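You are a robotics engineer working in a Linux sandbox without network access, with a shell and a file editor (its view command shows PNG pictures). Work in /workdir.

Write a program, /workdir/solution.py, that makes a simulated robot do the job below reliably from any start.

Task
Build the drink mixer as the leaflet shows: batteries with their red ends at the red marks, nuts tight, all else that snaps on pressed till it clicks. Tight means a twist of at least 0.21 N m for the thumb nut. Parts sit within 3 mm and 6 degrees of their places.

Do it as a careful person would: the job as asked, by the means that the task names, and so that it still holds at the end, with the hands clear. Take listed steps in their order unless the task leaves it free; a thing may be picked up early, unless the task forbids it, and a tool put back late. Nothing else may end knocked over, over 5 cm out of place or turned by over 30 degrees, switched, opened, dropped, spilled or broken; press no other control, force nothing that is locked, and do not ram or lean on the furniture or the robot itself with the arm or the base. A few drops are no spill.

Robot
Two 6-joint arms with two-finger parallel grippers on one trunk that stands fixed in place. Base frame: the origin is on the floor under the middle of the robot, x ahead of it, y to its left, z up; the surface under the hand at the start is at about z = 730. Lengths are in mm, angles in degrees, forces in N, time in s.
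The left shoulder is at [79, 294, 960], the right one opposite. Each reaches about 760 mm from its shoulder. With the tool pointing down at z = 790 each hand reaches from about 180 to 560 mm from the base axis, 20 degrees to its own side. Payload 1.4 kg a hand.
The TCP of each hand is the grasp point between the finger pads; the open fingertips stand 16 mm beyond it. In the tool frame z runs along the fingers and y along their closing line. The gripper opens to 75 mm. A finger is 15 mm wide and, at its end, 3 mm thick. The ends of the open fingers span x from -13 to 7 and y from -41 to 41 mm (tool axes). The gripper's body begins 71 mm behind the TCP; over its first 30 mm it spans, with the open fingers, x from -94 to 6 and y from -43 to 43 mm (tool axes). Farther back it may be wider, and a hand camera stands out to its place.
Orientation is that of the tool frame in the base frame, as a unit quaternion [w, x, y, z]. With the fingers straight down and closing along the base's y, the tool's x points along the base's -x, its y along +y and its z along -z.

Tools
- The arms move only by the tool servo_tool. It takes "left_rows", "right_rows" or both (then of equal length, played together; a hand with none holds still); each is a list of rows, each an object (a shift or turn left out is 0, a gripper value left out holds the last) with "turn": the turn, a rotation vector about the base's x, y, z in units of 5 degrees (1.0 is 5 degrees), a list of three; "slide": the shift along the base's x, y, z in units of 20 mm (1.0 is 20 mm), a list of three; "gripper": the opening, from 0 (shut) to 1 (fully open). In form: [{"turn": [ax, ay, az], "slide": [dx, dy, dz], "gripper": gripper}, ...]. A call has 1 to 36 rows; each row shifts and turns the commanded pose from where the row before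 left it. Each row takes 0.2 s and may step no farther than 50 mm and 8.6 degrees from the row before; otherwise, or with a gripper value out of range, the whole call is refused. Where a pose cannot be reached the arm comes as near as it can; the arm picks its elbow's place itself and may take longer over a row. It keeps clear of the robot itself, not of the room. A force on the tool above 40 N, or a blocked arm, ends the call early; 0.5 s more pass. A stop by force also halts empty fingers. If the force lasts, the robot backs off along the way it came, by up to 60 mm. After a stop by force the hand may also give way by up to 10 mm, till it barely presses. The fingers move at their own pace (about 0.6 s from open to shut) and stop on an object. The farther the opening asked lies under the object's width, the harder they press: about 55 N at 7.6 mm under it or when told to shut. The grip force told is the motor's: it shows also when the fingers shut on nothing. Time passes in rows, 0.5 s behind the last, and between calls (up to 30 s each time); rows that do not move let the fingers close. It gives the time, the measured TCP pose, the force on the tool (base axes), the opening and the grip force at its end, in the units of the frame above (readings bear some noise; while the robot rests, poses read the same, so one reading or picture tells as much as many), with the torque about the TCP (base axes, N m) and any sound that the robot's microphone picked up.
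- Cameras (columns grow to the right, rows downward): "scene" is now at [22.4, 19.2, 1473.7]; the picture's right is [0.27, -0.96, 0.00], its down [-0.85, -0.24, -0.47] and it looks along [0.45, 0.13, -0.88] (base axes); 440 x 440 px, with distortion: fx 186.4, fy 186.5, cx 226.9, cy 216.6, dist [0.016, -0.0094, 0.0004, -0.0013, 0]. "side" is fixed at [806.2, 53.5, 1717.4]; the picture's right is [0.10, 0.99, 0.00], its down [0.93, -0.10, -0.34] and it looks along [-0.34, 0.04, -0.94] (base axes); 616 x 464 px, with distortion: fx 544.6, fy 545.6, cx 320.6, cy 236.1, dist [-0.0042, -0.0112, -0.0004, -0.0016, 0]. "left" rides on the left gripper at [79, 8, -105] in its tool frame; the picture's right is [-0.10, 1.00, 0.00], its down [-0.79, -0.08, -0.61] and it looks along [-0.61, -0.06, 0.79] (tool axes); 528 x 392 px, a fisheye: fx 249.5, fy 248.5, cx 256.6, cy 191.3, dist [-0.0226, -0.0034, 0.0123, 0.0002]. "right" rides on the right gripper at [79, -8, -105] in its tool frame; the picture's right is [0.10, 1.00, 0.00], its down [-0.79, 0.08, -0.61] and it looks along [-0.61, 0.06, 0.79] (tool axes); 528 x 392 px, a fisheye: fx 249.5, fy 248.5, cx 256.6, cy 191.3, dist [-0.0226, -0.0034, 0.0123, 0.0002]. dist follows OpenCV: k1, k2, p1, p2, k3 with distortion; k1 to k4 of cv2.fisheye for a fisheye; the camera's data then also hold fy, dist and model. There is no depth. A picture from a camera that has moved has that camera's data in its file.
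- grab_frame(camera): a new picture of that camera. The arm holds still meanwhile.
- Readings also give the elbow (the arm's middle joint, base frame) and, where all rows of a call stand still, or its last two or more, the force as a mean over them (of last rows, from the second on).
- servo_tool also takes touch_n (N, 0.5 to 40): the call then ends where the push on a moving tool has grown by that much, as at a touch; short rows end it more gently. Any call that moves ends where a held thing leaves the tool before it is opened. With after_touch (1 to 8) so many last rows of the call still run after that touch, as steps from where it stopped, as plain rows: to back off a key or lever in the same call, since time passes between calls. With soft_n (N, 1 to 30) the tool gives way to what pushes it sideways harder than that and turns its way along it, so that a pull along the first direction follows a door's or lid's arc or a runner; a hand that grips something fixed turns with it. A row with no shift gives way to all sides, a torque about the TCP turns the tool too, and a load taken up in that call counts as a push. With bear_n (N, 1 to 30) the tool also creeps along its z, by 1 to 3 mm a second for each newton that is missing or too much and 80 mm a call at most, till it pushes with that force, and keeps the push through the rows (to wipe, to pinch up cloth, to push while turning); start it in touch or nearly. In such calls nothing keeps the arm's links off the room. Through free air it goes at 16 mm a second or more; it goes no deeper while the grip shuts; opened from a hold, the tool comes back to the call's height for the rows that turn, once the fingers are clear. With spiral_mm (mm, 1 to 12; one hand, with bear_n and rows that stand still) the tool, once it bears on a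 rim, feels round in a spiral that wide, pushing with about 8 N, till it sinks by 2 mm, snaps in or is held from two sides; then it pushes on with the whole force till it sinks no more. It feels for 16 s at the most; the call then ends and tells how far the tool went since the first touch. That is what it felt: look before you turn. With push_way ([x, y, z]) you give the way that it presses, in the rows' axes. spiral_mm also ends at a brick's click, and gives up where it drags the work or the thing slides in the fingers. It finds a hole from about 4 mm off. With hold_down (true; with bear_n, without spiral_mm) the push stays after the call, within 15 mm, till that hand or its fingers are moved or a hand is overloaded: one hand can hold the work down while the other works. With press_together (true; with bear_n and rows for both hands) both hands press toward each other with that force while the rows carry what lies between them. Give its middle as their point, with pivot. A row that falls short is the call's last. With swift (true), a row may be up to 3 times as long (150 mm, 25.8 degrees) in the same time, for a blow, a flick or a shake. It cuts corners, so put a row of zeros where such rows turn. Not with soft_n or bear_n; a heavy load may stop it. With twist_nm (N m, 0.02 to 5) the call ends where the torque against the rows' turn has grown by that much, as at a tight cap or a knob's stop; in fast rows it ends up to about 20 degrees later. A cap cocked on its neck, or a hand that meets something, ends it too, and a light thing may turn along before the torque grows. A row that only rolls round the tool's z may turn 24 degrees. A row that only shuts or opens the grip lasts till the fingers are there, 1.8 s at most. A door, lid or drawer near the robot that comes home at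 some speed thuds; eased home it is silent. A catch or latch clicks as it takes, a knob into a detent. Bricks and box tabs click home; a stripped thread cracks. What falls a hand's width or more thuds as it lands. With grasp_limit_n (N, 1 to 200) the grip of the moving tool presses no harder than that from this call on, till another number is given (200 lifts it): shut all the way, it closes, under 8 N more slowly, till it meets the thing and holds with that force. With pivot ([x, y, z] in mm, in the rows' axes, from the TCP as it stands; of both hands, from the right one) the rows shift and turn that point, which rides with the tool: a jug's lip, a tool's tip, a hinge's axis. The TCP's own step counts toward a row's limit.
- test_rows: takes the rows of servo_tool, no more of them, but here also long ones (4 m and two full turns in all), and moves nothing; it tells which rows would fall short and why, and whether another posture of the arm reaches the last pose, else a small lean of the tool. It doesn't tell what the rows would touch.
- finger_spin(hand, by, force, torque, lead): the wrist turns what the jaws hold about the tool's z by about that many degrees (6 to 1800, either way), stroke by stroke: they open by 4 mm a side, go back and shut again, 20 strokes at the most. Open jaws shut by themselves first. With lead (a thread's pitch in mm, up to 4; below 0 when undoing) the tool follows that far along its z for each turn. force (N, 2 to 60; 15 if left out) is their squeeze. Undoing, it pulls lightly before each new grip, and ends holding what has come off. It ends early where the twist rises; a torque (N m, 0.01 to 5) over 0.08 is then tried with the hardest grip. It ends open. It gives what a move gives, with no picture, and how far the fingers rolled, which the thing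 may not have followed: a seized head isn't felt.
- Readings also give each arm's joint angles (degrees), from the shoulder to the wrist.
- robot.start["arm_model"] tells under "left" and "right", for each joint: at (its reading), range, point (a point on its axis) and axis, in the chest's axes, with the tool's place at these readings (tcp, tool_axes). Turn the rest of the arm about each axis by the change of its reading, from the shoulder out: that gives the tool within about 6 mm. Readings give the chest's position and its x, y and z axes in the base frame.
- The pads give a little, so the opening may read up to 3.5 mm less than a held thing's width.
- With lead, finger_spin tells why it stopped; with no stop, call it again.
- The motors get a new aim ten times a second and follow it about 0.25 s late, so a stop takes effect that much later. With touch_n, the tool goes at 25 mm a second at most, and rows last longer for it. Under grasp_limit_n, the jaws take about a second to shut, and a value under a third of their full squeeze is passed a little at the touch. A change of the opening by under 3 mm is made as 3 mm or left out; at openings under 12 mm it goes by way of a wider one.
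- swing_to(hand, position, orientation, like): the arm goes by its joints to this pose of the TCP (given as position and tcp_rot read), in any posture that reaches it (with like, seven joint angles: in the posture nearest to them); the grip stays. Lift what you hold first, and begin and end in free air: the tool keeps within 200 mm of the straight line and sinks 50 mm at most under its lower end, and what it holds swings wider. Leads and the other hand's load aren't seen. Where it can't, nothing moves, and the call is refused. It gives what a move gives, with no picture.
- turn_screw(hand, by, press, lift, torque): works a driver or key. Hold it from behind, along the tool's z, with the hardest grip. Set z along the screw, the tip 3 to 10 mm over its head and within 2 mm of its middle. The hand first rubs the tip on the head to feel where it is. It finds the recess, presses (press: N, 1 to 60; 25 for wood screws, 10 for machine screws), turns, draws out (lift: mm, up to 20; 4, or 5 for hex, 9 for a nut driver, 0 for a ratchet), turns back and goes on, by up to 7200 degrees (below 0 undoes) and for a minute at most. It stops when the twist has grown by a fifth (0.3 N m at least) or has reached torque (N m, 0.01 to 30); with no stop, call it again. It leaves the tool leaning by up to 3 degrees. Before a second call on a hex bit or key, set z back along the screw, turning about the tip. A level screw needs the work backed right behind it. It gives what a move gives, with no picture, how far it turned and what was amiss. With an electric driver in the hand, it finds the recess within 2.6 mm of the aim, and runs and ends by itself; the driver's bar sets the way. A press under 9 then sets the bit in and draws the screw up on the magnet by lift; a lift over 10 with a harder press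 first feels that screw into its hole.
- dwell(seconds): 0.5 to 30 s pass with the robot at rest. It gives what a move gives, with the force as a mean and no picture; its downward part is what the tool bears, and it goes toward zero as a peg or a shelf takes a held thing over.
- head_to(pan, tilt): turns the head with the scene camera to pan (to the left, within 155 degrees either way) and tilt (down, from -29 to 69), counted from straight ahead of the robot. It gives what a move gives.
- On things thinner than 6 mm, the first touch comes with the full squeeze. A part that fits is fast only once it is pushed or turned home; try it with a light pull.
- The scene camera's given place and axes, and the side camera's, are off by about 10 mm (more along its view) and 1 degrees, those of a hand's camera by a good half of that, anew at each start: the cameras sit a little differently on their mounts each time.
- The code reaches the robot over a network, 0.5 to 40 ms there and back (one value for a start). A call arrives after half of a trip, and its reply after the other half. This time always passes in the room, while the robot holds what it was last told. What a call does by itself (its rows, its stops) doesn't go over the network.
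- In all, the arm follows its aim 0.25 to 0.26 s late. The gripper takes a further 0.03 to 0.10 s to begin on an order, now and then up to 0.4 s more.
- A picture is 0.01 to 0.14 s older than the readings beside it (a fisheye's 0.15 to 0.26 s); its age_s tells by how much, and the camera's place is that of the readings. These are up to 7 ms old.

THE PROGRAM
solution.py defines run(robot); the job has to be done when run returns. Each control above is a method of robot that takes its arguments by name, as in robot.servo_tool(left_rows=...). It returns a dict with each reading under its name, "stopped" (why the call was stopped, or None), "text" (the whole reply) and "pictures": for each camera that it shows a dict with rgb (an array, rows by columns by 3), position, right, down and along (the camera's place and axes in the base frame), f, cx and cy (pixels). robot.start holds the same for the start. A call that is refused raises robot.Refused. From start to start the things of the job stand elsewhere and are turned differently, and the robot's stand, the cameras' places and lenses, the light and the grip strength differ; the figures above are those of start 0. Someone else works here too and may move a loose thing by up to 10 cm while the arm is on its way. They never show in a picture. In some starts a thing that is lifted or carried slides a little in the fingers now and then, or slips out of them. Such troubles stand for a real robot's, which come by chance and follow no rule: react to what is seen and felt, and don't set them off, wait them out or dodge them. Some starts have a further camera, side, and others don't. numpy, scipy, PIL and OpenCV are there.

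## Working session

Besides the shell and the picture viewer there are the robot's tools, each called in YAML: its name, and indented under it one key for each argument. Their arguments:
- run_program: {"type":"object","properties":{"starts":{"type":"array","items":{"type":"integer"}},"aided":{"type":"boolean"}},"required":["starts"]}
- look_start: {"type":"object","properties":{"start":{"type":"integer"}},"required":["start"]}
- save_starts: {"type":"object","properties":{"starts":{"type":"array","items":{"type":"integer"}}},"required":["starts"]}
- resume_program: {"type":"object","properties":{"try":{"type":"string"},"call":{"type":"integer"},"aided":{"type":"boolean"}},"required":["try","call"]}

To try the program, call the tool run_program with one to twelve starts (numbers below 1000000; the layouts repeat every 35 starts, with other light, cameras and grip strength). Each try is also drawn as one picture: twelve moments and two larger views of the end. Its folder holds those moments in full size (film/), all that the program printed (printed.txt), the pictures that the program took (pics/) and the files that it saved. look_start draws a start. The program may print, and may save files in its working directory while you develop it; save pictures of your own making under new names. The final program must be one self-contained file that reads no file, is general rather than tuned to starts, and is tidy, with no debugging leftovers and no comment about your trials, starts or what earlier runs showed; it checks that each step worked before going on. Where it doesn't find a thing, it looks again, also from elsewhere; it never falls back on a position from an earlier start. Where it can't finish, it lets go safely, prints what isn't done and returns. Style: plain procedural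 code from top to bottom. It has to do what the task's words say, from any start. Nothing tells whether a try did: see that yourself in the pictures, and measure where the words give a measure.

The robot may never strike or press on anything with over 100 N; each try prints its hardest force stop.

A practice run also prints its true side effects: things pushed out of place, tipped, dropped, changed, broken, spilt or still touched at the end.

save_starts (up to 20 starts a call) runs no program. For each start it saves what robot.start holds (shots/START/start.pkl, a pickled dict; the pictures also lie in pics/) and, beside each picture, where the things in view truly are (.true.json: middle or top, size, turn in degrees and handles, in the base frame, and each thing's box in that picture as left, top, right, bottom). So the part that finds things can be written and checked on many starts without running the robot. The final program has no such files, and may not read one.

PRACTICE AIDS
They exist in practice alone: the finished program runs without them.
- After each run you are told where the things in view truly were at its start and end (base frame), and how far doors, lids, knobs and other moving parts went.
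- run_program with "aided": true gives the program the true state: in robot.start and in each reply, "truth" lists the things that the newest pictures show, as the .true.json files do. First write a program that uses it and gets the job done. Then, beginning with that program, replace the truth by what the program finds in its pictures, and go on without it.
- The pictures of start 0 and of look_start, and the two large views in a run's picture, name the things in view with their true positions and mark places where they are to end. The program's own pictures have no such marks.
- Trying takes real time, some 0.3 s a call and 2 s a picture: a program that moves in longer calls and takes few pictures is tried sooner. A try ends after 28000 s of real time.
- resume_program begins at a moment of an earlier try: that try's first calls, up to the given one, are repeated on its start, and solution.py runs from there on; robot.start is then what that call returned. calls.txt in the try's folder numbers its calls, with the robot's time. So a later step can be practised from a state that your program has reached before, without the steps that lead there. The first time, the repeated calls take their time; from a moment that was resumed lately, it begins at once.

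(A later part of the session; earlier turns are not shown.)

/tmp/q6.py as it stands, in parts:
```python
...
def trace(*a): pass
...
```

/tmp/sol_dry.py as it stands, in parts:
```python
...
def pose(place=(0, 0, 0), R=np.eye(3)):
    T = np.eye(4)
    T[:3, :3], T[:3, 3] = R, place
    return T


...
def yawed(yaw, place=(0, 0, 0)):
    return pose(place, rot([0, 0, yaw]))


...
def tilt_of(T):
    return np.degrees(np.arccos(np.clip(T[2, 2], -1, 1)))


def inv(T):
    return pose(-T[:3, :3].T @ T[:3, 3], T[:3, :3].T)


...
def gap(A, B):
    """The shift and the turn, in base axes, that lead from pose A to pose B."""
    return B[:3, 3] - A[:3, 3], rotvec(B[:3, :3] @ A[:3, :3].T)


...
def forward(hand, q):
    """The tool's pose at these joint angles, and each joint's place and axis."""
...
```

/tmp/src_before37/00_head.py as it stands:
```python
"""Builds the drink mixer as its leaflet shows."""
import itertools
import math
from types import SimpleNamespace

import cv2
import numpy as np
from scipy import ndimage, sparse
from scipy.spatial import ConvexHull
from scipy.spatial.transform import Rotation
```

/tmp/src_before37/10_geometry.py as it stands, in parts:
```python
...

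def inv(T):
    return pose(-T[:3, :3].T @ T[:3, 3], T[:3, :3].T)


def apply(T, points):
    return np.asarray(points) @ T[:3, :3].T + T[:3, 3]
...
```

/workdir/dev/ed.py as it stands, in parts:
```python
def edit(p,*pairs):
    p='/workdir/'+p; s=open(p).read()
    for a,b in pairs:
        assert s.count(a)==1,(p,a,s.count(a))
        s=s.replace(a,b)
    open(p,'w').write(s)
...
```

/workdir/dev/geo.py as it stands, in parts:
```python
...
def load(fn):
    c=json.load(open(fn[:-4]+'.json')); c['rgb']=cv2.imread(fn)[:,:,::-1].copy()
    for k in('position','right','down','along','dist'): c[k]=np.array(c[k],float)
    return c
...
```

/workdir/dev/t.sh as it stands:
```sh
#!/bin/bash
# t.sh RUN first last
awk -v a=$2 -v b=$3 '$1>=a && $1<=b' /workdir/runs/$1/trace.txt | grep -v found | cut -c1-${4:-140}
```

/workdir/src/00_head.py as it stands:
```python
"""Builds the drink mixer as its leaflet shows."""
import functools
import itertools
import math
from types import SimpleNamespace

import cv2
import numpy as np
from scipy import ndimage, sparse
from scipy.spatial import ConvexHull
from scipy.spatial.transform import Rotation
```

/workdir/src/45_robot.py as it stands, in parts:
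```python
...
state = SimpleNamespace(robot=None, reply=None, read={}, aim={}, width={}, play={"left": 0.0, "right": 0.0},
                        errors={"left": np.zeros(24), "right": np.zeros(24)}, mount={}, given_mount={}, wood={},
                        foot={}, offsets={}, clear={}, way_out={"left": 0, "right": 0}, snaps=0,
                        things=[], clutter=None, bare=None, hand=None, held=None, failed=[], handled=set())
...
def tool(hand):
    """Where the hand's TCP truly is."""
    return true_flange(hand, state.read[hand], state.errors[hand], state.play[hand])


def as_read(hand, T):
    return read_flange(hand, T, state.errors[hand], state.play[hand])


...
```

```bash
cd /workdir && sed -n 1,25p src/30_calibrate.py; cat dev/lib.py | head -30; ls runs/041_start265/ck | tail -30
```

```text
# ---------------------------------------------------------------- calibration
# The readings are some degrees off. Each arm's errors are 24 numbers: where its foot stands, its
# joints' offsets, their give under the arm's weight, and how the camera sits on the gripper.

ERROR_SPREAD = np.array([4, 4, 4, 1, 1, 1] + [2] * 6 + [.03, .01, .03, .1, .3, .001] + [6, 6, 6, 2, 2, 2])
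USUAL_GIVE = np.array([-0.1, 0.04, 0.03, 0.5, 1.2, 0])
JITTER = np.array([.4, .4, .4, .06, .06, .06])
LINK_MASS = np.array([1.5, 1.0, 0.45, 0.4, 0.7])


def joint_errors(hand, q, errors, play):
    tool, places, axes = forward(hand, q)
    centres = np.array([places[1:3].mean(0), places[2:4].mean(0), places[3], places[4], apply(tool, [-40, 0, -90])])
    arms = centres - places[:, None]
    borne = np.arange(1, 6) >= np.arange(6)[:, None]
    torques = ((axes[:, None, 1] * arms[..., 0] - axes[:, None, 0] * arms[..., 1]) * LINK_MASS * borne).sum(1) * 0.00981
    torques[0] = play
    return errors[6:12] + (USUAL_GIVE + errors[12:18]) * torques


def foot_pose(hand, errors):
    foot = pose([60, 300 * SIDE[hand], 960])
    return foot @ step_pose(errors[:6]) @ inv(foot)


import os; os.environ['OMP_NUM_THREADS']='1'; os.environ['OPENBLAS_NUM_THREADS']='1'
import glob, pickle, time, json, sys
for _f in sorted(glob.glob('/workdir/src/*.py')): exec(compile(open(_f).read(),_f,'exec'))
np.set_printoptions(precision=2,suppress=True,linewidth=170)
def save(fn,rgb): cv2.imwrite('/workdir/v/'+fn,np.ascontiguousarray(np.clip(rgb,0,255).astype(np.uint8)[:,:,::-1]))
def grid(ims,n):
    ims=list(ims)
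    while len(ims)%n: ims.append(np.zeros_like(ims[0]))
    return np.vstack([np.hstack(ims[i:i+n]) for i in range(0,len(ims),n)])
def q2R(q): return Rotation.from_quat([q[1],q[2],q[3],q[0]]).as_matrix()
def cam_pose(c):
    U,_,V=np.linalg.svd(np.array([c['right'],c['down'],c['along']]).T); return pose(c['position'],U@V)
def raw_views(fn):
    L=pickle.load(open(fn,'rb')); out=[]; last=None
    for n,k,r in L:
        if 'left_position' in r: last=r
        if n=='grab_frame' and k['camera'] in SIDE:
            h=k['camera']; c=r['pictures'][h]
            out.append(dict(hand=h,rgb=c['rgb'],focal=np.array([c['f'],c['fy']]),centre=np.array([c['cx'],c['cy']]),dist=c['dist'],T=cam_pose(c),tcp=pose(last[h+'_position'],q2R(last[h+'_tcp_rot'])),width=last[h+'_gripper_width'],last=last))
    for h in SIDE:
        vs=[v for v in out if v['hand']==h]
        if not vs: continue
        M=[inv(v['tcp'])@v['T'] for v in vs]; m=M[0]@step_pose(np.mean([np.r_[(inv(M[0])@x)[:3,3],rotvec(inv(M[0])@x)] for x in M],0))
        for v in vs: v['mount']=m; v['read']=v['T']@inv(m)
    return out
0259.pkl
0298.pkl
0341.pkl
0370.pkl
0411.pkl
0466.pkl
0585.pkl
0649.pkl
0710.pkl
0843.pkl
0847.pkl
0901.pkl
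0960.pkl
1010.pkl
1062.pkl
1104.pkl
1150.pkl
1238.pkl
1375.pkl
1434.pkl
1697.pkl
1749.pkl
1754.pkl
1769.pkl
1838.pkl
1888.pkl
views0054.pkl
views0843.pkl
views1697.pkl
views1749.pkl
```

```bash
cd /workdir && cat > /tmp/a.py <<'E'
exec(open('/workdir/dev/lib.py').read())
d=pickle.load(open('/workdir/runs/041_start265/ck/1434.pkl','rb')); vars(state).update(d)
h='left'
print(state.errors[h], state.play)
for q in ([34.1,41.2,63.8,58.3,107.6,42.2],[33.9,37,71,50.7,106,33.9]):
    q=np.array(q)
    print('off',state.offsets[h])
    R=forward(h,q+0)[0]
    print(R[:3,3])
    state.read[h]=R
    print(gap(R,as_read(h,tool(h))))
    T=pose([470,45,890])
    print(gap(R,as_read(h,T@yawed(-3)@inv(T)@tool(h))))
for t in state.things:
    if t['kind'] in('nut','base'): print(t['kind'],t['T'][:3,3],tilt_of(t['T']))
E
python3 /tmp/a.py
```

```text
[ 0.53  3.67 -1.49  0.23 -0.8   0.23 -0.91  0.45 -0.39  1.87 -2.77  0.8  -0.02  0.   -0.    0.01 -0.   -0.    0.18 -0.91 -1.    0.2  -0.01 -1.3 ] {'left': np.float64(-0.6545079591584699), 'right': np.float64(-0.9670553604951332)}
off [-0.91  0.94 -0.25  2.09 -2.77  0.8 ]
[473.38  46.83 912.55]
(array([-0.,  0., -0.]), array([0., 0., 0.]))
(array([0.55, 0.08, 0.02]), array([ 0.15,  0.04, -2.96]))
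off [-0.91  0.94 -0.25  2.09 -2.77  0.8 ]
[473.98  48.62 914.74]
(array([-0.,  0., -0.]), array([0., 0., 0.]))
(array([ 0.65,  0.05, -0.01]), array([ 0.15,  0.04, -2.97]))
base [470.94  49.69 730.94] 0.0
nut [472.46  53.23 896.95] 0.0
nut [448.09 -51.99 889.81] 0.0
```

```bash
cd /workdir && awk '$1>=1358 && $1<=1376' runs/041_start265/servo.txt | cut -c1-150; awk '$1>=1760 && $1<=1769' runs/041_start265/servo.txt | cut -c1-150; grep -n "def twist" -A6 solution.py; grep -n "def joints" -B1 -A12 src/60_paths.py
```

```text
1358 r 2 [ 0.6 -0.9 -0.7] [-0.  -0.1 -0.2] -> [455.7 -50.  910.9] [ 33.5  45.4   0.   55.7  77.   78.4 -90. ] [-1.4 -0.6 -0.6] 37.0 1830.1
1359 r 2 [ 0.2 -1.1 -1.4] [-0.1  0.1 -0. ] -> [456.5 -50.9 910.4] [ 33.3  45.5   0.   55.9  76.9  78.4 -90. ] [0.9 0.8 0.5] 37.0 1831.0
1360 r 2 [0 0 0] [0 0 0] -> [455.7 -51.1 909.7] [ 33.4  45.5   0.   56.   76.8  78.4 -90. ] [1.  0.3 1.3] 26.1 1832.5
1361 r 1 [ 0.  0. -3.] [0. 0. 0.] -> [455.9 -51.1 909.6] [ 33.3  45.5   0.   56.1  76.8  78.4 -90. ] [2.9 2.3 2.3] 26.1 1833.2
1362 r 36 [-6.6  4.4  0.2] [   0.8    5.6 -179.9] -> [454.9 -51.8 909.4] [ 33.4  45.    0.   56.8  74.5  78.7 -79.1] [-1.   0.2 -0.4] 26.1 1834.8
1363 r 1 [-0.1 -0.1  0. ] [ 0.   0.1 -3. ] -> [454.8 -51.5 909.5] [ 33.4  45.    0.   56.8  74.2  78.8 -77.9] [2.9 0.8 1.8] 26.1 1835.5
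1364 r 2 [0 0 0] [0 0 0] -> [454.7 -51.4 909.4] [ 33.4  45.    0.   56.8  74.2  78.8 -77.8] [ 1.9  0.3 -0.3] 26.1 1836.4
1365 r 1 [-0.2 -0.1  0. ] [ 0.   0.1 -3. ] -> [454.8 -52.2 909.3] [ 33.3  45.1   0.   56.7  74.   79.  -75.5] [-3.3 -1.7  0.4] 26.1 1837.1
1366 r 2 [0 0 0] [0 0 0] -> [454.8 -52.1 909.3] [ 33.4  45.1   0.   56.7  74.   79.  -75.4] [-2.7 -1.  -1. ] 26.1 1838.1
1367 r 1 [-0.2 -0.1  0. ] [ 0.   0.1 -3. ] -> [454.5 -52.  909.7] [ 33.4  44.8   0.   57.1  73.2  79.2 -72.6] [4.9 1.7 2.3] 26.1 1838.8
1368 r 2 [0 0 0] [0 0 0] -> [454.4 -51.9 909.4] [ 33.4  44.9   0.   57.1  73.2  79.2 -72.5] [2.7 1.2 1.4] 26.1 1839.7
1369 r 1 [-0.2 -0.1  0. ] [ 0.   0.1 -3. ] -> [454.5 -52.3 909.3] [ 33.4  45.    0.   56.9  73.   79.4 -70. ] [-2.6 -1.6 -0.4] 26.1 1840.4
1370 r 2 [0 0 0] [0 0 0] -> [454.4 -52.3 909.4] [ 33.4  45.    0.   56.9  73.   79.4 -69.8] [-2.3 -2.6  0.2] 26.1 1841.3
1371 r 1 [-0.2 -0.1  0. ] [ 0.   0.1 -3. ] -> [454.2 -52.1 909.7] [ 33.3  44.8   0.   57.3  72.3  79.5 -67.4] [6.3 2.2 3. ] 26.1 1842.2
1372 r 2 [0 0 0] [0 0 0] -> [454.2 -52.4 909.5] [ 33.3  44.7   0.   57.5  72.1  79.5 -67.2] [2.6 0.7 2. ] 26.1 1843.1
1373 r 1 [-0.2 -0.1  0. ] [ 0.   0.1 -3. ] -> [454.3 -52.6 910.1] [ 33.2  44.5   0.   57.7  71.6  79.6 -64.6] [7.9 3.4 3.4] 26.1 1843.8
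1374 r 2 [0 0 0] [0 0 0] -> [453.8 -52.6 909.3] [ 33.3  44.7   0.   57.4  71.8  79.7 -64.4] [-2.5 -2.4  0. ] 26.1 1844.7
1375 r 2 [0 0 0] [0 0 0] -> [453.4 -52.2 909.5] [ 33.3  44.7   0.   57.5  71.3  79.8 -61.7] [3.4 2.2 1.2] 37.0 1845.8
1376 r 4 [ 0.1 -0.3 26.5] [-0. -0. -0.] -> [454.7 -51.9 937.3] [ 33.3  45.4   0.   49.9  77.8  79.9 -61.6] [-1.8 -1.8 -0.3] 37.0 1848.9
1760 l 2 [0 0 0] [0 0 0] -> [433.4  70.  917.1] [ 31.   38.1   0.   66.8  70.2 102.1  66.4] [ 1.7 -1.5  2.4] 26.4 2527.4
1761 l 1 [ 0.  0. -3.] [0. 0. 0.] -> [433.   69.  916.4] [ 31.2  38.1   0.   66.9  70.1 102.1  66.5] [ 3.5 -3.3  5.9] 26.4 2528.1
1762 l 36 [ 6.2 -0.5  1.4] [   9.6    2.7 -180. ] -> [432.6  69.1 916.8] [ 31.1  37.5   0.   67.7  69.4 102.   66.1] [-0.8  0.1 -0.5] 26.4 2529.0
1763 l 1 [0.  0.2 0. ] [ 0.2  0.1 -3. ] -> [432.5  68.9 916.7] [ 31.2  37.6   0.   67.7  69.3 102.   65.8] [-2.8  1.1 -0.9] 26.4 2529.7
1764 l 2 [0 0 0] [0 0 0] -> [432.5  69.  916.8] [ 31.2  37.6   0.   67.7  69.3 102.   65.7] [-2.5  0.5 -2. ] 26.4 2530.6
1765 l 1 [0.  0.2 0. ] [ 0.2  0.1 -3. ] -> [432.5  69.  916.8] [ 31.2  37.7   0.   67.6  69.2 101.7  64. ] [-3.3  1.5 -2.5] 26.4 2531.4
1766 l 2 [0 0 0] [0 0 0] -> [432.5  69.  916.8] [ 31.2  37.7   0.   67.6  69.1 101.7  63.8] [-2.5  1.5 -2.5] 26.4 2532.3
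1767 l 1 [0.  0.2 0. ] [ 0.2  0.1 -3. ] -> [432.5  69.1 916.9] [ 31.1  37.6   0.   67.6  68.8 101.4  61.3] [-2.1 -1.7 -0.5] 26.4 2533.0
1768 l 2 [0 0 0] [0 0 0] -> [432.5  69.2 916.8] [ 31.1  37.7   0.   67.6  68.7 101.4  61.1] [-0.2 -1.1 -0.5] 26.4 2533.9
1769 l 2 [0 0 0] [0 0 0] -> [432.6  70.4 916.3] [ 31.2  37.6   0.   67.8  68.1 101.5  58. ] [ 0.4 -0.7  1.1] 37.3 2535.0
1760:def twist(hand, T, degrees, **options):
1761-    """Commands a further clockwise turn about this pose's axis."""
1762-    steps = np.linspace(0, degrees, math.ceil(degrees / 5) + 1)[1:]
1763-    path = [as_read(hand, T @ yawed(-step) @ inv(T) @ tool(hand)) for step in steps]
1764-    return servo(hand, rows_along(state.read[hand], path, 20), **options)
1765-
1766-
82-
83:def joints(hand, T):
84-    """The true joint angles for a true pose."""
85-    return inverse(hand, inv(state.foot[hand]) @ T)
86-
87-
88-def joint_slack(hand, q):
89-    """How many degrees the joints have left; the elbow is kept from going straight."""
90-    return min(joint_room(q - state.offsets[hand]), q[2] - state.offsets[hand][2] - 27)
91-
92-
93-def arm(hand, q):
94-    """The tool's pose and points along the middle of the arm, from the elbow to the fingers."""
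95-    T, places, axes = forward(hand, q)
```

```bash
cd /workdir && cat > /tmp/a.py <<'E'
exec(open('/workdir/dev/lib.py').read())
for f in sorted(glob.glob('/workdir/runs/041_start265/ck/[0-9]*.pkl')):
    d=pickle.load(open(f,'rb'))
    print(f[-8:], ['%s %.0e'%(t['kind'][:3],np.abs(t['T'][:3,:3]@t['T'][:3,:3].T-np.eye(3)).max()) for t in d['things'] if np.abs(t['T'][:3,:3]@t['T'][:3,:3].T-np.eye(3)).max()>1e-12])
for f in sorted(glob.glob('/workdir/runs/041_start265/looks/1[56]*.pkl')):
    n,v,th=pickle.load(open(f,'rb')); t=th[0]
    print(n,np.abs(t['T'][:3,:3]@t['T'][:3,:3].T-np.eye(3)).max(), t['T'][:3,3], tilt_of(t['T']))
E
python3 /tmp/a.py; grep -n "^def fit" -A45 src/40_fit.py
```

```text
0054.pkl []
0096.pkl []
0122.pkl []
0175.pkl []
0212.pkl []
0259.pkl ['bas 1e-12', 'bat 1e-12', 'bat 1e-12']
0298.pkl ['bas 1e-12', 'bat 1e-12', 'bat 1e-12']
0341.pkl ['bas 3e-11', 'bat 3e-11', 'bat 3e-11', 'bat 3e-11']
0370.pkl ['bas 3e-11', 'bat 3e-11', 'bat 3e-11', 'bat 3e-11']
0411.pkl ['bas 3e-11', 'bat 3e-11', 'bat 3e-11', 'bat 3e-11']
0466.pkl ['bas 7e-10', 'bat 7e-10', 'bat 7e-10', 'bat 7e-10', 'bat 7e-10']
0585.pkl ['bas 2e-08', 'bat 2e-08', 'bat 2e-08', 'bat 2e-08', 'bat 2e-08', 'kno 2e-08']
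0649.pkl ['bas 5e-07', 'cov 5e-07', 'bat 5e-07', 'bat 5e-07', 'bat 5e-07', 'bat 5e-07', 'kno 5e-07']
0710.pkl ['bas 1e-05', 'cov 1e-05', 'dis 1e-05', 'bat 1e-05', 'bat 1e-05', 'bat 1e-05', 'bat 1e-05', 'kno 1e-05']
0843.pkl ['bea 1e-03']
0847.pkl []
0901.pkl []
0960.pkl []
1010.pkl ['bas 6e-12', 'cov 6e-12', 'dis 6e-12', 'bat 6e-12', 'bat 6e-12', 'bat 6e-12', 'bat 6e-12', 'kno 6e-12', 'bri 6e-12', 'bea 6e-12', 'sle 6e-12', 'sle 6e-12']
1062.pkl ['bas 2e-10', 'cov 2e-10', 'dis 2e-10', 'bat 2e-10', 'bat 2e-10', 'bat 2e-10', 'bat 2e-10', 'kno 2e-10', 'bri 2e-10', 'bea 2e-10', 'sle 2e-10', 'sle 2e-10', 'rin 2e-10']
1104.pkl ['bas 2e-10', 'cov 2e-10', 'dis 2e-10', 'bat 2e-10', 'bat 2e-10', 'bat 2e-10', 'bat 2e-10', 'kno 2e-10', 'bri 2e-10', 'bea 2e-10', 'sle 2e-10', 'sle 2e-10', 'rin 2e-10']
1150.pkl ['bas 4e-09', 'cov 4e-09', 'dis 4e-09', 'bat 4e-09', 'bat 4e-09', 'bat 4e-09', 'bat 4e-09', 'kno 4e-09', 'bri 4e-09', 'bea 4e-09', 'sle 4e-09', 'sle 4e-09', 'rin 4e-09', 'rin 4e-09']
1238.pkl ['bas 1e-07', 'cov 1e-07', 'dis 1e-07', 'bat 1e-07', 'bat 1e-07', 'bat 1e-07', 'bat 1e-07', 'kno 1e-07', 'bri 1e-07', 'bea 1e-07', 'sle 1e-07', 'sle 1e-07', 'nut 1e-07', 'rin 1e-07', 'rin 1e-07']
1375.pkl ['bas 9e-06', 'cov 9e-06', 'dis 9e-06', 'bat 9e-06', 'bat 9e-06', 'bat 9e-06', 'bat 9e-06', 'kno 9e-06', 'bri 9e-06', 'bea 9e-06', 'sle 9e-06', 'sle 9e-06', 'nut 9e-06', 'rin 9e-06', 'rin 9e-06']
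1434.pkl ['bas 2e-04', 'cov 2e-04', 'dis 2e-04', 'bat 2e-04', 'bat 2e-04', 'bat 2e-04', 'bat 2e-04', 'kno 2e-04', 'bri 2e-04', 'bea 2e-04', 'sle 2e-04', 'sle 2e-04', 'nut 2e-04', 'nut 2e-04', 'rin 2e-04', 'rin 2e-04']
1697.pkl []
1749.pkl []
1754.pkl []
1769.pkl []
1838.pkl []
1888.pkl ['bas 1e-12', 'cov 1e-12', 'dis 1e-12', 'bat 1e-12', 'bat 1e-12', 'bat 1e-12', 'bat 1e-12', 'kno 1e-12', 'bri 1e-12', 'bea 1e-12', 'sle 1e-12', 'sle 1e-12', 'nut 1e-12', 'rin 1e-12', 'rin 1e-12', 'mot 1e-12', 'whi 1e-12', 'nut 1e-12']
1510 0.006756431690496445 [470.49  50.98 729.94] 0.0
1544 0.020405887993674376 [471.09  51.18 728.96] 0.0
1576 0.06247039637876606 [472.06  51.54 726.48] 0.0
64:def fit(shape, T, views, spread, others=(), frame=None, spans=SPANS):
65-    """Moves a shape, within a spread given in the frame's axes, onto the pictures' edges.
66-    Gives its pose and how well its edges are borne out, from 0 to 1."""
67-    frame = T if frame is None else frame
68-    moved, placed, match = np.zeros(6), T, 0.0
69-    for span in spans:
70-        rows = []
71-        for view in views:
72-            points, ways = shown_edges(shape, placed, view, [*others, *view["hands"]])
73-            if len(points):
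74-                offset, clarity, slopes = seek_edges(view, points, ways, span)
75-                slopes = slopes @ frame[:3, :3]
76-                rows.append(np.c_[slopes, np.radians(np.cross(apply(inv(frame), points), slopes)), offset, clarity])
77-        if sum(map(len, rows)) < 8:
78-            return T, 0.0
79-        rows = np.vstack(rows)
80-        J, offset, clarity, step = rows[:, :6], rows[:, 6], rows[:, 7], np.zeros(6)
81-        for scale in (span, span / 2, span / 3, span / 4):
82-            weight = clarity / (1 + ((offset - J @ step) / scale) ** 2)
83-            step = np.linalg.solve((J.T * weight) @ J + np.diag(np.power(spread, -2.0)), J.T @ (weight * offset) - moved / np.square(spread))
84-        moved = moved + step
85-        placed = frame @ step_pose(moved) @ inv(frame) @ T
86-        match = np.mean(clarity * np.exp(-((offset - J @ step) / 0.8) ** 2))
87-    return placed, match
```

```bash
cd /workdir && cat > /tmp/a.py <<'E'
exec(open('/workdir/dev/lib.py').read())
import re
for run in sorted(glob.glob('/workdir/runs/04[01]_start*')):
    out=[]
    for f in sorted(glob.glob(run+'/looks/*.pkl')):
        n,v,th=pickle.load(open(f,'rb')); t=th[0]
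        e=np.abs(t['T'][:3,:3]@t['T'][:3,:3].T-np.eye(3)).max()
        if e>1e-3: out.append((n,e))
    tr=[l.split(' @')[0].strip()[:45] for l in open(run+'/trace.txt') if 'TROUBLE' in l]
    print(run[-12:],' '.join('%d:%.3f'%o for o in out[::max(1,len(out)//9)]),'|',tr)
E
python3 /tmp/a.py
```

```text
040_start250 1514:0.002 1552:0.005 1558:0.005 1563:0.005 1569:0.005 1571:0.005 1573:0.005 1578:0.005 1589:0.005 1593:0.005 1597:0.005 1603:0.005 1609:0.005 1611:0.005 1614:0.014 | []
040_start252  | ['135 TROUBLE the battery is not where it was', '874 TROUBLE the base is not where it was', '931 TROUBLE no sleeve is to be seen', '983 TROUBLE no sleeve is to be seen', '1035 TROUBLE no sleeve is to be seen', '1087 TROUBLE no sleeve is to be seen', '1139 TROUBLE no sleeve is to be seen', '1191 TROUBLE no sleeve is to be seen', '1243 TROUBLE no sleeve is to be seen', '1295 TROUBLE no sleeve is to be seen']
040_start253 649:0.001 705:0.009 715:0.009 723:0.009 729:0.028 1638:0.006 1725:0.018 1733:0.018 1737:0.018 | ['1744 TROUBLE the base is not where it was', '1751 TROUBLE no clear way', '1752 TROUBLE stopped on the way', '1754 TROUBLE stopped on the way', '1756 TROUBLE stopped on the way', '1758 TROUBLE stopped on the way', '1760 TROUBLE stopped on the way', '1762 TROUBLE stopped on the way', '1764 TROUBLE stopped on the way', '1766 TROUBLE stopped on the way']
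040_start255 1518:0.001 1574:0.004 1579:0.004 1585:0.004 1591:0.004 1593:0.004 1596:0.004 1601:0.013 1604:0.038 | []
040_start256 1429:0.002 1434:0.002 1438:0.002 1444:0.002 1447:0.002 1449:0.002 1453:0.006 1458:0.019 | []
040_start259 1393:0.003 1431:0.008 1468:0.022 1502:0.066 | ['1699 TROUBLE the motor slipped out of the fin', '2095 TROUBLE the motor does not go in', '2490 TROUBLE the motor does not go in', '2861 TROUBLE the motor does not go in', '3238 TROUBLE the motor does not go in', '3649 TROUBLE the motor does not go in', '4027 TROUBLE the motor does not go in', '4425 TROUBLE the motor does not go in', '4829 TROUBLE the motor does not go in', '5241 TROUBLE the motor does not go in']
040_start260 1402:0.002 1407:0.005 1465:0.014 1472:0.014 1477:0.014 1485:0.014 1489:0.014 1491:0.014 | ['316 TROUBLE the battery is not where it was']
040_start266 688:0.001 738:0.011 748:0.011 762:0.011 767:0.034 1517:0.002 1528:0.002 1532:0.002 1539:0.014 1583:0.043 1592:0.043 1596:0.043 | ['58 TROUBLE the battery is not where it was']
040_start273 938:0.001 974:0.004 981:0.004 987:0.004 994:0.004 996:0.004 999:0.004 1002:0.011 1006:0.032 | ['125 TROUBLE the battery is not where it was', '1574 TROUBLE the whisk cannot be reached', '1627 TROUBLE the whisk cannot be reached', '1679 TROUBLE the whisk cannot be reached', '1731 TROUBLE the whisk cannot be reached', '1783 TROUBLE the whisk cannot be reached', '1835 TROUBLE the whisk cannot be reached', '1887 TROUBLE the whisk cannot be reached', '1939 TROUBLE the whisk cannot be reached', '1991 TROUBLE the whisk cannot be reached']
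041_start262  | ['897 TROUBLE the dish does not go in', '2230 TROUBLE the nut does not go in']
041_start263 671:0.002 680:0.002 685:0.002 690:0.006 1617:0.001 1627:0.001 1634:0.001 1639:0.003 1663:0.029 1672:0.029 1680:0.029 | ['777 TROUBLE the bridge slipped out of the fin', '1245 TROUBLE the nut is not where it was']
041_start265 781:0.001 1476:0.002 1510:0.007 1544:0.020 1576:0.062 | ['788 TROUBLE the hand is held back', '1645 TROUBLE the nut is off its post', '1697 TROUBLE no nut is to be seen']
041_start268 790:0.002 796:0.002 804:0.002 807:0.002 813:0.002 815:0.002 | ['1614 TROUBLE the whisk is not where it was']
041_start269 1420:0.001 1442:0.004 1447:0.004 1452:0.004 1455:0.004 1457:0.004 1460:0.004 1465:0.004 1476:0.004 1480:0.004 1483:0.004 1487:0.004 1489:0.004 1492:0.004 1496:0.011 1499:0.034 | ['134 TROUBLE the battery is not where it was']
041_start270 852:0.002 874:0.005 880:0.005 885:0.005 891:0.005 893:0.005 895:0.005 1508:0.003 1536:0.008 | ['128 TROUBLE the battery is not where it was']
041_start271 1750:0.003 1752:0.008 1772:0.024 1776:0.024 1781:0.024 1789:0.024 1791:0.024 1794:0.024 | ['775 TROUBLE the beaker is not where it was', '832 TROUBLE the beaker is not where it was']
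041_start274 1840:0.001 1846:0.004 1878:0.012 | ['409 TROUBLE the fingers missed the battery', '1584 TROUBLE the base is not where it was']
041_start275 1579:0.002 | []
```

```bash
cd /workdir && python3 - <<'E'
exec(open('dev/ed.py').read())
edit('src/10_geometry.py',('''def inv(T):
    return pose(-T[:3, :3].T @ T[:3, 3], T[:3, :3].T)


''',''))
edit('src/00_head.py',('import numpy as np\n','import numpy as np\nfrom numpy.linalg import inv\n'))
E
grep -n "linalg.inv\|\binv\b *=" src/*.py; dev/t.sh 041_start262 740 1010 130; cat dev/ed.py
```

```text
741   touch (3.5, -2) -8.6 [-0.2 -3.  -0.1] [0.2 0.1 0.1] F[-1.3  1.7  1.1]
742   down 0.1 [ 0.1 -2.7  0.1] [0.2 0.1 0.1] F[ 2.5 -2.7  2.2]
743   press 9 [446.4 -44.6 770.7] [-4.0, 4.8, 6.5]
744    ! heard: snap
744   press 13 [446.2 -44.4 768.6] [0.7, -0.8, 10.9]
749   base [-0.1 -0.5  0.9] [-0.  0. -0.] m 0.46
749   SITS knob [ 0.  -0.  -0.1] [0.1 0.  0. ] m 0.40 0.40 c 0.97
749 CK 1000s cpu 99s
749 JOB cover [471.7 242.2] [-86.   0.] ('left', 6) tilt 20 180 0 merit 56
753   fit cover [-0.5  0.2  1.2] [-0.  -0.  -0.1] m 0.59 c 0.98 v 1
757   fit cover [-0.2  0.2  0.1] [-0.   0.  -0.1] m 0.54 c 0.98 v 2
761   fit cover [-0.1  0.   0. ] [-0.1  0.   0. ] m 0.54 c 0.97 v 3
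762   shut cover [-0.2 -0.1 -0. ] [ 0.  -0.2  0.1] w 10.8
763   in hand [-0.2  0.1  0.2] [-0.   0.2 -0.2] m 0.60
765   in hand [ 0. -0.  0.] [-0.1 -0.2 -0. ] m 0.61 0.61 0.18 0.12
768   in hand [-0.2  0.  -0. ] [-0.1  0.2 -0.1] m 0.60 0.60 0.23 0.13
768   base [ 0.6  1.8 -1.3] [ 0.2  0.1 -0. ] m 0.49
771   in hand [0.  0.  0.1] [-0.2 -0.1 -0.1] m 0.56 0.55 0.18 0.15
771   base [-0.1 -0.5 -0.4] [-0.1 -0.1 -0.1] m 0.51
780   touch (6, 0) 0.3 [0.4 6.5 5.3] [ 0.1 -0.2 -0.2] F[-0.6  0.9  3.2]
793   touch (0, 0) -3.0 [-0.4 -0.6  2. ] [-0.1  0.1 -0. ] F[-0.9  1.5  1.3]
793   down 2.0 [-0.4 -0.6  2. ] [-0.1  0.1 -0. ] F[-0.9  1.5  1.3]
794   press 9 [489.6  18.3 792.6] [-3.0, 2.9, 7.3]
795   press 13 [488.2  17.9 791.3] [0.5, 0.6, 11.5]
796    ! heard: snap
796   press 17 [486.7  18.4 789.3] [1.6, 0.2, 14.6]
801   base [ 0.6 -0.5  1.1] [-0.1 -0.  -0.1] m 0.51
801   SITS cover [-0.5 -0.9  0.6] [ 0.2 -0.   0. ] m 0.56 0.55 c 0.98
801 CK 1061s cpu 103s
801 JOB dish [643.1 243.2] [50.  0.] ('left', 7) tilt 48 15 60 merit 42
805   fit dish [-2.2  0.6  0.5] [ 0. -0.  0.] m 0.41 c 0.60 v 1
811   fit dish [-0.4 -0.2  0.3] [ 0.1 -0.1  0. ] m 0.38 c 0.35 v 2
814   fit dish [ 0.2  0.1 -0.1] [ 0.2 -0.2  0.1] m 0.42 c 0.15 v 3
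815   shut dish [ 1.4  0.2 -0.2] [-0.3 -0.2  0.3] w 1.5
816   in hand [ 1.2 -0.2  0.7] [ 0.7 -1.1 -0.4] m 0.46
818   in hand [ 0.  -0.1 -0.1] [-0.5  0.2 -0.1] m 0.43 0.16 0.17 0.15
821   in hand [ 0.  -0.2 -0.2] [-0.6 -0.1  0. ] m 0.50 0.21 0.18 0.18
821   base [-0.9  2.2 -0.4] [0.  0.  0.1] m 0.45
824   in hand [-0.1 -0.1  0.2] [-0.2  0.6 -0. ] m 0.44 0.15 0.14 0.14
824   base [ 0.1 -0.6  0.2] [ 0.  -0.2  0.1] m 0.41
836   touch (6, 0) 5.0 [7.4 8.2 8.9] [ 0.9 -1.2  0. ] F[-7.2  5.1  4.6]
851   touch (0, 0) 1.5 [1.5 0.7 5.4] [ 0.2 -0.4  0. ] F[-0.7  0.3  0.3]
851   down 5.5 [1.5 0.7 5.4] [ 0.2 -0.4  0. ] F[-0.7  0.3  0.3]
852   pushed [ 1.  -2.5  1.3] [-0.5 -0.4 -0.3] F[ 0.9 -0.4  5.8]
864   in hand [-0.   0.1 -0.4] [-0.1 -0.   0. ] m 0.49 0.20 0.15 0.21
864   base [ 2.3 -4.9  0.9] [0.1 0.5 2.3] m 0.44
868   in hand [-0.   0.   0.2] [-0.1  0.5 -0.1] m 0.45 0.18 0.15 0.16
868   base [-0.1 -0.7 -0.7] [-0.2 -0.4  0.5] m 0.42
877   touch (6, 0) 4.3 [2.  5.7 8.5] [0.1 0.4 0.7] F[-7.4  6.6  2.8]
889   touch (0, 0) 1.8 [ 0.7 -0.4  5.7] [ 0.1 -0.4  0.1] F[-0.6  0.   0.8]
889   down 5.8 [ 0.7 -0.4  5.7] [ 0.1 -0.4  0.1] F[-0.6  0.   0.8]
890   pushed [-0.3 -5.2 -1.8] [-1.1  0.1 -0.1] F[ 0.9 -0.1  6.2]
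897 TROUBLE the dish does not go in @ fit_next mount
904   in hand [ 0.1 -0.  -0.5] [-0.2 -0.7  0. ] m 0.46 0.12 0.17 0.16
917   fit dish [1.  0.3 0.8] [-0.1 -0.   0. ] m 0.35 c 0.56 v 1
970 CK 1304s cpu 139s
970 JOB dish [334.4 -72.9] [50.  0.] ('right', 17) tilt 48 135 135 merit 42
973   fit dish [ 1.5  0.6 -0.2] [ 0. -0. -0.] m 0.40 c 0.54 v 1
978   fit dish [ 0.1  0.1 -0.1] [ 0.2 -0.   0. ] m 0.40 c 0.44 v 2
984   fit dish [-0.2 -0.2  0.1] [0.  0.1 0. ] m 0.44 c 0.17 v 3
985   shut dish [ 0.1  0.8 -0.2] [-0.1 -0.1 -0.1] w 1.7
986   in hand [-0.2  0.4  0.4] [-0.5 -1.9 -0.2] m 0.42
988   in hand [0.1 0.  0.1] [ 0.2 -0.8 -0.1] m 0.43 0.24 0.29 0.25
991   in hand [-0.1  0.  -0.1] [-0.1  0.5 -0.1] m 0.44 0.11 0.16 0.16
991   base [ 1.7  0.9 -0.1] [ 0.  -0.  -0.1] m 0.56
994   in hand [-0.2  0.   0.7] [ 0.   1.6 -0. ] m 0.45 0.12 0.24 0.23
994   base [0.  0.3 0.1] [ 0.1 -0.1  0.1] m 0.57
1005   touch (6, 0) 2.0 [-5.2  6.4  6.2] [0.8 0.2 0.2] F[-0.9 -0.3  0.6]
def edit(p,*pairs):
    p='/workdir/'+p; s=open(p).read()
    for a,b in pairs:
        assert s.count(a)==1,(p,a,s.count(a))
        s=s.replace(a,b)
    open(p,'w').write(s)
def redo(p,name,text):
    """replace top-level def name"""
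    import re
    p='/workdir/'+p; s=open(p).read(); m=re.search(r'^def %s\(.*?(?=^\S|\Z)'%name,s,re.S|re.M); assert m,name
    s=s[:m.start()]+(text.strip('\n')+'\n\n\n' if text else '')+s[m.end():]; open(p,'w').write(s.rstrip('\n')+'\n')
```

```bash
cd /workdir && dev/t.sh 041_start262 1470 1570 110; echo ...; dev/t.sh 041_start262 1840 2400 110
```

```text
1475   fit nut [2.8 0.7 0.1] [-0. -0.  0.] m 0.55 c 0.97 v 1
1481   fit nut [ 0.1  0.6 -0. ] [-0. -0.  0.] m 0.58 c 0.97 v 2
1484   fit nut [ 0.2  0.1 -0.1] [-0.1 -0.  -0. ] m 0.51 c 0.97 v 3
1485   shut nut [-0.   0.3  0. ] [ 0.  -0.2  0.1] w 27.0
1486   in hand [ 1.  -0.1  0. ] [-0.  -0.2 -0. ] m 0.51
1488   in hand [ 0.2 -0.1 -0.4] [-0.  -0.6  0. ] m 0.49 0.53 0.46 0.17
1491   in hand [0.2 0.1 0.5] [-0.1  0.3  0. ] m 0.51 0.53 0.29 0.34
1491   base [ 0.2  0.8 -0.6] [-0.2  0.2  0.2] m 0.70
1494   in hand [ 0.1 -0.1 -0.3] [-0.1  0.4 -0. ] m 0.48 0.48 0.33 0.24
1494   base [ 1.1 -1.7  0.1] [-0.   0.  -0.1] m 0.69
1505   touch (6, 0) 1.5 [ 5.6 -0.7  5.4] [ 0.5  0.2 -0.1] F[-0.9 -1.5  2.2]
1518   touch (0, 0) 1.5 [0.3 0.9 5.5] [ 0.7 -0.2 -0.1] F[-0.1 -1.   1.1]
1530   touch (-2.3, 0) 1.5 [-3.1  0.9  5.5] [0.5 0.2 0.1] F[ 1.6 -0.9  3.1]
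1543   touch (2.3, 0) 1.3 [ 0.8 -0.   5.3] [0.6 0.7 0.2] F[ 2.4 -0.8  3.9]
1554   touch (-1.2, 2) 1.2 [-2.7  3.2  5.2] [0.6 0.7 0.2] F[-6.5 -0.1  1.8]
1566   touch (-1.2, -2) 1.6 [-2.8 -1.6  5.6] [0.5 0.4 0.1] F[1.6 0.2 2.1]
...
1841   tight [ 0. 11. 15. 21. 23. 27. 37. 44. 49.]
1842 CK 2282s cpu 215s
1842 JOB nut [ 325.2 -233.9] [-4.  0.] ('right', 2) tilt 20 75 225 merit 52
1848   fit nut [0.3 1.  0. ] [ 0. -0.  0.] m 0.56 c 0.97 v 1
1852   fit nut [ 0.9  0.8 -0.2] [-0. -0. -0.] m 0.58 c 0.97 v 2
1859   fit nut [-0.1  0.2 -0.9] [-0.  0. -0.] m 0.52 c 0.97 v 3
1860   shut nut [-0.8 -0.4  0.2] [ 0.1 -0.2 -0.1] w 26.8
1861   in hand [-0.4 -0.1 -0. ] [-0.1 -0.1 -0. ] m 0.47
1863   in hand [-0.5 -0.1 -1.2] [-0.1  2.5 -0. ] m 0.60 0.58 0.46 0.32
1866   in hand [-0.2  0.5 -0.5] [-0.   0.2  0. ] m 0.47 0.44 0.31 0.30
1866   base [ 0.9 -1.4  0.5] [ 0.4 -0.  -0.2] m 0.58
1871   in hand [-0.  0. -0.] [-0.  -0.3  0. ] m 0.42 0.42 0.34 0.33
1871   base [-0.9  2.  -0.7] [-0.3 -0.1  0.2] m 0.59
1885   touch (6, 0) -0.4 [-4.  -4.1  3.6] [ 0.1 -0.   0.1] F[0.5 1.4 2.1]
1897   touch (0, 0) -1.0 [1.8 1.6 3. ] [ 0.8 -0.4 -0.1] F[3.1 2.7 5.4]
1906   touch (-2.3, 0) -1.1 [2.3 1.7 2.9] [-0.1 -0.2 -0.1] F[-3.1 -1.9  0.8]
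1919   touch (2.3, 0) -0.2 [-1.2 -0.4  3.8] [ 0.9  0.  -0. ] F[6.  5.7 4.1]
1930   touch (-1.2, 2) -1.3 [ 3.  -0.   2.7] [ 0.2 -0.1 -0.1] F[-0.8 -1.2  3.2]
1939   touch (-1.2, -2) -0.7 [-0.   3.2  3.3] [ 0.5  0.1 -0.3] F[0.5 1.4 3.5]
1952   touch (1.2, 2) -0.9 [ 0.7 -1.9  3.1] [0.6 0.2 0. ] F[-7.  -3.7 -0.4]
1964   touch (1.2, -2) -1.0 [-1.3  1.3  3. ] [ 0.7 -0.3  0. ] F[-1.  -0.8  0.8]
1975   touch (0, 0) -1.0 [-0.2  0.7  3. ] [0.2 0.2 0. ] F[-2.7 -2.4  1.7]
1987   touch (-4.5, 0) -1.1 [3.4 4.  2.9] [ 0.7  0.2 -0.1] F[0.2 1.1 4.4]
1997   touch (4.5, 0) -0.7 [-4.6 -2.1  3.3] [0.4 0.2 0.2] F[-3.6 -2.8  0.8]
2011   touch (-3.5, 2) -0.9 [4.1 1.2 3.1] [ 0.4 -0.  -0. ] F[-0.8  0.7  2.5]
2023   touch (-3.5, -2) -1.1 [2.  4.6 2.9] [ 0.6 -0.3 -0. ] F[-1.2 -0.7  2.2]
2033   touch (3.5, 2) -0.7 [-1.9 -3.7  3.3] [ 0.2  0.1 -0.1] F[0.5 0.  1.2]
2046   touch (3.5, -2) -0.8 [-3.5 -0.3  3.2] [ 0.7  0.2 -0.1] F[1.2 0.3 3.5]
2050   in hand [-0.1  0.   0.3] [-0.1  0.1  0. ] m 0.50 0.45 0.36 0.38
2050   base [-0.1 -0.9 -0.5] [ 0.1 -0.1  0. ] m 0.59
2053   in hand [ 0.2 -0.1 -0. ] [ 0.  -1.5  0. ] m 0.47 0.43 0.33 0.35
2053   base [1.5 0.7 0.9] [ 0.1 -0.2 -0. ] m 0.58
2063   touch (6, 0) -0.9 [-4.4 -3.5  3.1] [ 0.5 -0.  -0. ] F[-0.6 -1.2  1.7]
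2078   touch (0, 0) -1.0 [1. 1. 3.] [ 0.6 -0.2 -0. ] F[1.4 1.5 4.6]
2090   touch (-2.3, 0) -1.2 [2.7 2.6 2.8] [ 0.6 -0.1 -0.1] F[1.  1.  4.3]
2100   touch (2.3, 0) -0.8 [-1.5 -0.9  3.2] [ 0.5 -0.2  0.1] F[-1.6 -1.7  1.3]
2111   touch (-1.2, 2) -0.5 [2.9 0.7 3.5] [1.  0.1 0. ] F[5.6 4.3 1.6]
2122   touch (-1.2, -2) -1.0 [0.4 2.5 3. ] [ 0.2 -0.4 -0.1] F[1.7 1.8 3.8]
2133   touch (1.2, 2) -0.7 [ 0.2 -0.5  3.3] [ 0.9 -0.1 -0.3] F[0.9 1.1 2.5]
2143   touch (1.2, -2) -0.8 [-2.1  0.8  3.2] [ 0.3  0.1 -0.1] F[-0.8  1.2  2.7]
2157   touch (0, 0) -1.1 [1.7 1.2 2.9] [ 0.7 -0.7 -0.2] F[1.2 1.5 3.4]
2168   touch (-4.5, 0) -1.2 [3.5 4.2 2.8] [0.7 0.1 0. ] F[-1.1 -2.1  2.4]
2185   touch (4.5, 0) -1.1 [-3.2 -2.4  2.9] [ 0.4 -0.1  0.1] F[-0.9 -0.5  3.5]
2195   touch (-3.5, 2) -0.9 [4.  2.4 3.1] [ 0.6  0.1 -0.1] F[-2.3 -1.3  1. ]
2207   touch (-3.5, -2) -0.9 [2.  4.7 3.1] [ 0.9 -0.3 -0.2] F[1.  1.5 4.3]
2219   touch (3.5, 2) -0.7 [-1.8 -3.5  3.3] [ 0.4  0.2 -0. ] F[0.6 2.1 3.7]
2230   touch (3.5, -2) -1.0 [-3.6 -0.1  3. ] [ 0.7 -0.1 -0. ] F[1.6 1.2 3.3]
2230 TROUBLE the nut does not go in @ fit_nuts fit_next mount
2234   in hand [-0.  -0.4 -0.3] [-0.  1.  0.] m 0.37 0.37 0.28 0.27
2251   fit nut [ 1.6 -0.1 -0. ] [-0.  0.  0.] m 0.40 c 0.97 v 1
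2305 CK 2677s cpu 255s
2305 JOB nut [338.6  -1.8] [-4.  0.] ('right', 1) tilt 30 0 225 merit 51
2309   fit nut [-0.8  2.2 -0. ] [ 0. -0. -0.] m 0.50 c 0.97 v 1
2314   fit nut [0.3 0.1 0.2] [ 0.  0. -0.] m 0.54 c 0.97 v 2
2324   fit nut [ 0.1 -0.2  0.1] [ 0.  0. -0.] m 0.61 c 0.97 v 3
2326   shut nut [ 0.3 -0.6 -0. ] [0.1 0.  0. ] w 27.0
2327   in hand [ 1.3 -0.   0. ] [-0. -0. -0.] m 0.57
2329   in hand [ 0.2 -0.   0.1] [-0.  -0.8 -0. ] m 0.57 0.55 0.47 0.42
2332   in hand [ 0.4 -0.1  0.3] [ 0.1 -0.3  0. ] m 0.68 0.64 0.45 0.36
2332   base [-1.   0.3 -0.2] [-0.   0.2 -0. ] m 0.63
2335   in hand [ 0.2 -0.  -0.2] [ 0.1 -0.5  0. ] m 0.68 0.63 0.45 0.42
2335   base [0.2 0.2 0.2] [0.1 0.  0. ] m 0.64
2347   touch (6, 0) 1.8 [-3.4 -3.2  5.8] [ 0.6 -0.2 -0.1] F[-0.7 -0.8  1.4]
2360   touch (0, 0) 2.2 [0.1 2.  6.2] [ 0.8 -0.   0.3] F[0.2 0.9 1.7]
2374   touch (-2.3, 0) 2.2 [2.9 3.5 6.2] [ 0.9 -0.2 -0.1] F[3.1 3.7 3.2]
2386   touch (2.3, 0) 2.1 [-1.6 -0.8  6.1] [ 0.9 -0.1  0. ] F[-0.6 -1.8  2.2]
2399   touch (-1.2, 2) 2.1 [3.1 0.9 6.1] [ 0.7  0.  -0.1] F[-0.2 -0.5  2.5]
```

```bash
cd /workdir && cat dev/js.py; python3 dev/js.py nut 036 037 038 039 040 041 2>&1 | tail -120 | cut -c1-170; dev/t.sh 041_start262 2400 2500 110
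```

```text
# js.py runs... : per job kind/tilt: touches and outcome
import sys,glob,re,collections
st=collections.defaultdict(list)
for pre in sys.argv[2:]:
  for f in sorted(glob.glob('/workdir/runs/%s_start*/trace.txt'%pre)):
    cur=None
    for l in open(f):
        w=l.split()
        if len(w)<2: continue
        if w[1]=='JOB': cur=[w[2],int(re.search(r'tilt (\d+)',l).group(1)),0,f.split('/')[-2]+'@'+w[0]]
        elif cur and w[1]=='touch': cur[2]+=1
        elif cur and w[1] in('CK','TROUBLE'):
            st[cur[0],cur[1]].append(str(cur[2])+('X('+cur[3][1:].replace('_start',':')+')' if w[1]=='TROUBLE' else '')); cur=None
for k in sorted(st):
    if k[0] in sys.argv[1].split(',') or sys.argv[1]=='all': print(k,' '.join(st[k]))
('nut', 0) 4 3 4 3 4 4 4 3 4 2
('nut', 10) 2 2 2 3 15 2 2 4 2 2 6 7 5 2 2 2 2
('nut', 20) 2 2 3 6 3 2 2 2 2 3 3 5 2 3 2 2 2 4 2 2 15 30X(41:262@1842) 2 2 3 2 2 6
('nut', 28) 2 2 0X(41:263@1229) 2
('nut', 30) 2 7
('nut', 35) 2
('nut', 42) 3 3
2410   touch (-1.2, -2) 1.9 [0.1 3.4 5.9] [ 0.6 -0.2 -0.1] F[-5.1 -3.6  2. ]
2420   touch (1.2, 2) -1.4 [-0.2 -3.2  2.6] [ 0.3 -0.1 -0.1] F[2.5 3.1 2.6]
2420   down 2.6 [-0.2 -3.2  2.6] [ 0.3 -0.1 -0.1] F[2.5 3.1 2.6]
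2424   base [-0.2  0.8  0. ] [ 0.1 -0.  -0.1] m 0.66
2424   SITS nut [ 0.4 -1.1  0. ] [-0.1 -0.1  0. ] m 0.63 0.62 c 0.97
2424 CK 2784s cpu 261s
2424 TIGHTEN right 35 180 45
2427   base [-1.1  0.4  0.7] [-0.1  0.1  0.3] m 0.67
2436   stroke 0 136 [ 2.5  0.7 -1.6] 166.0 [0.27, 0.03, 0.06]
2447   stroke 1 135 [3.2 1.3 0.1] 165.52929478523072 [0.02, 0.04, 0.07]
2458   stroke 2 135 [ 2.6  0.6 -1.9] 165.06114196439765 [0.14, 0.06, 0.01]
2470   stroke 3 136 [ 2.9  1.1 -1.6] 164.59104298593826 [0.34, -0.22, 0.08]
2474   base [ 0.8 -1.4 -0.1] [ 0.   0.2 -0.3] m 0.67
2480   stroke 4 136 [ 2.  -0.2 -2.2] 164.12032062233098 [0.38, -0.38, 0.0]
2487   stroke 5 135 [ 1.7  0.4 -1.6] 163.6498309412873 [0.41, -0.14, 0.03]
```

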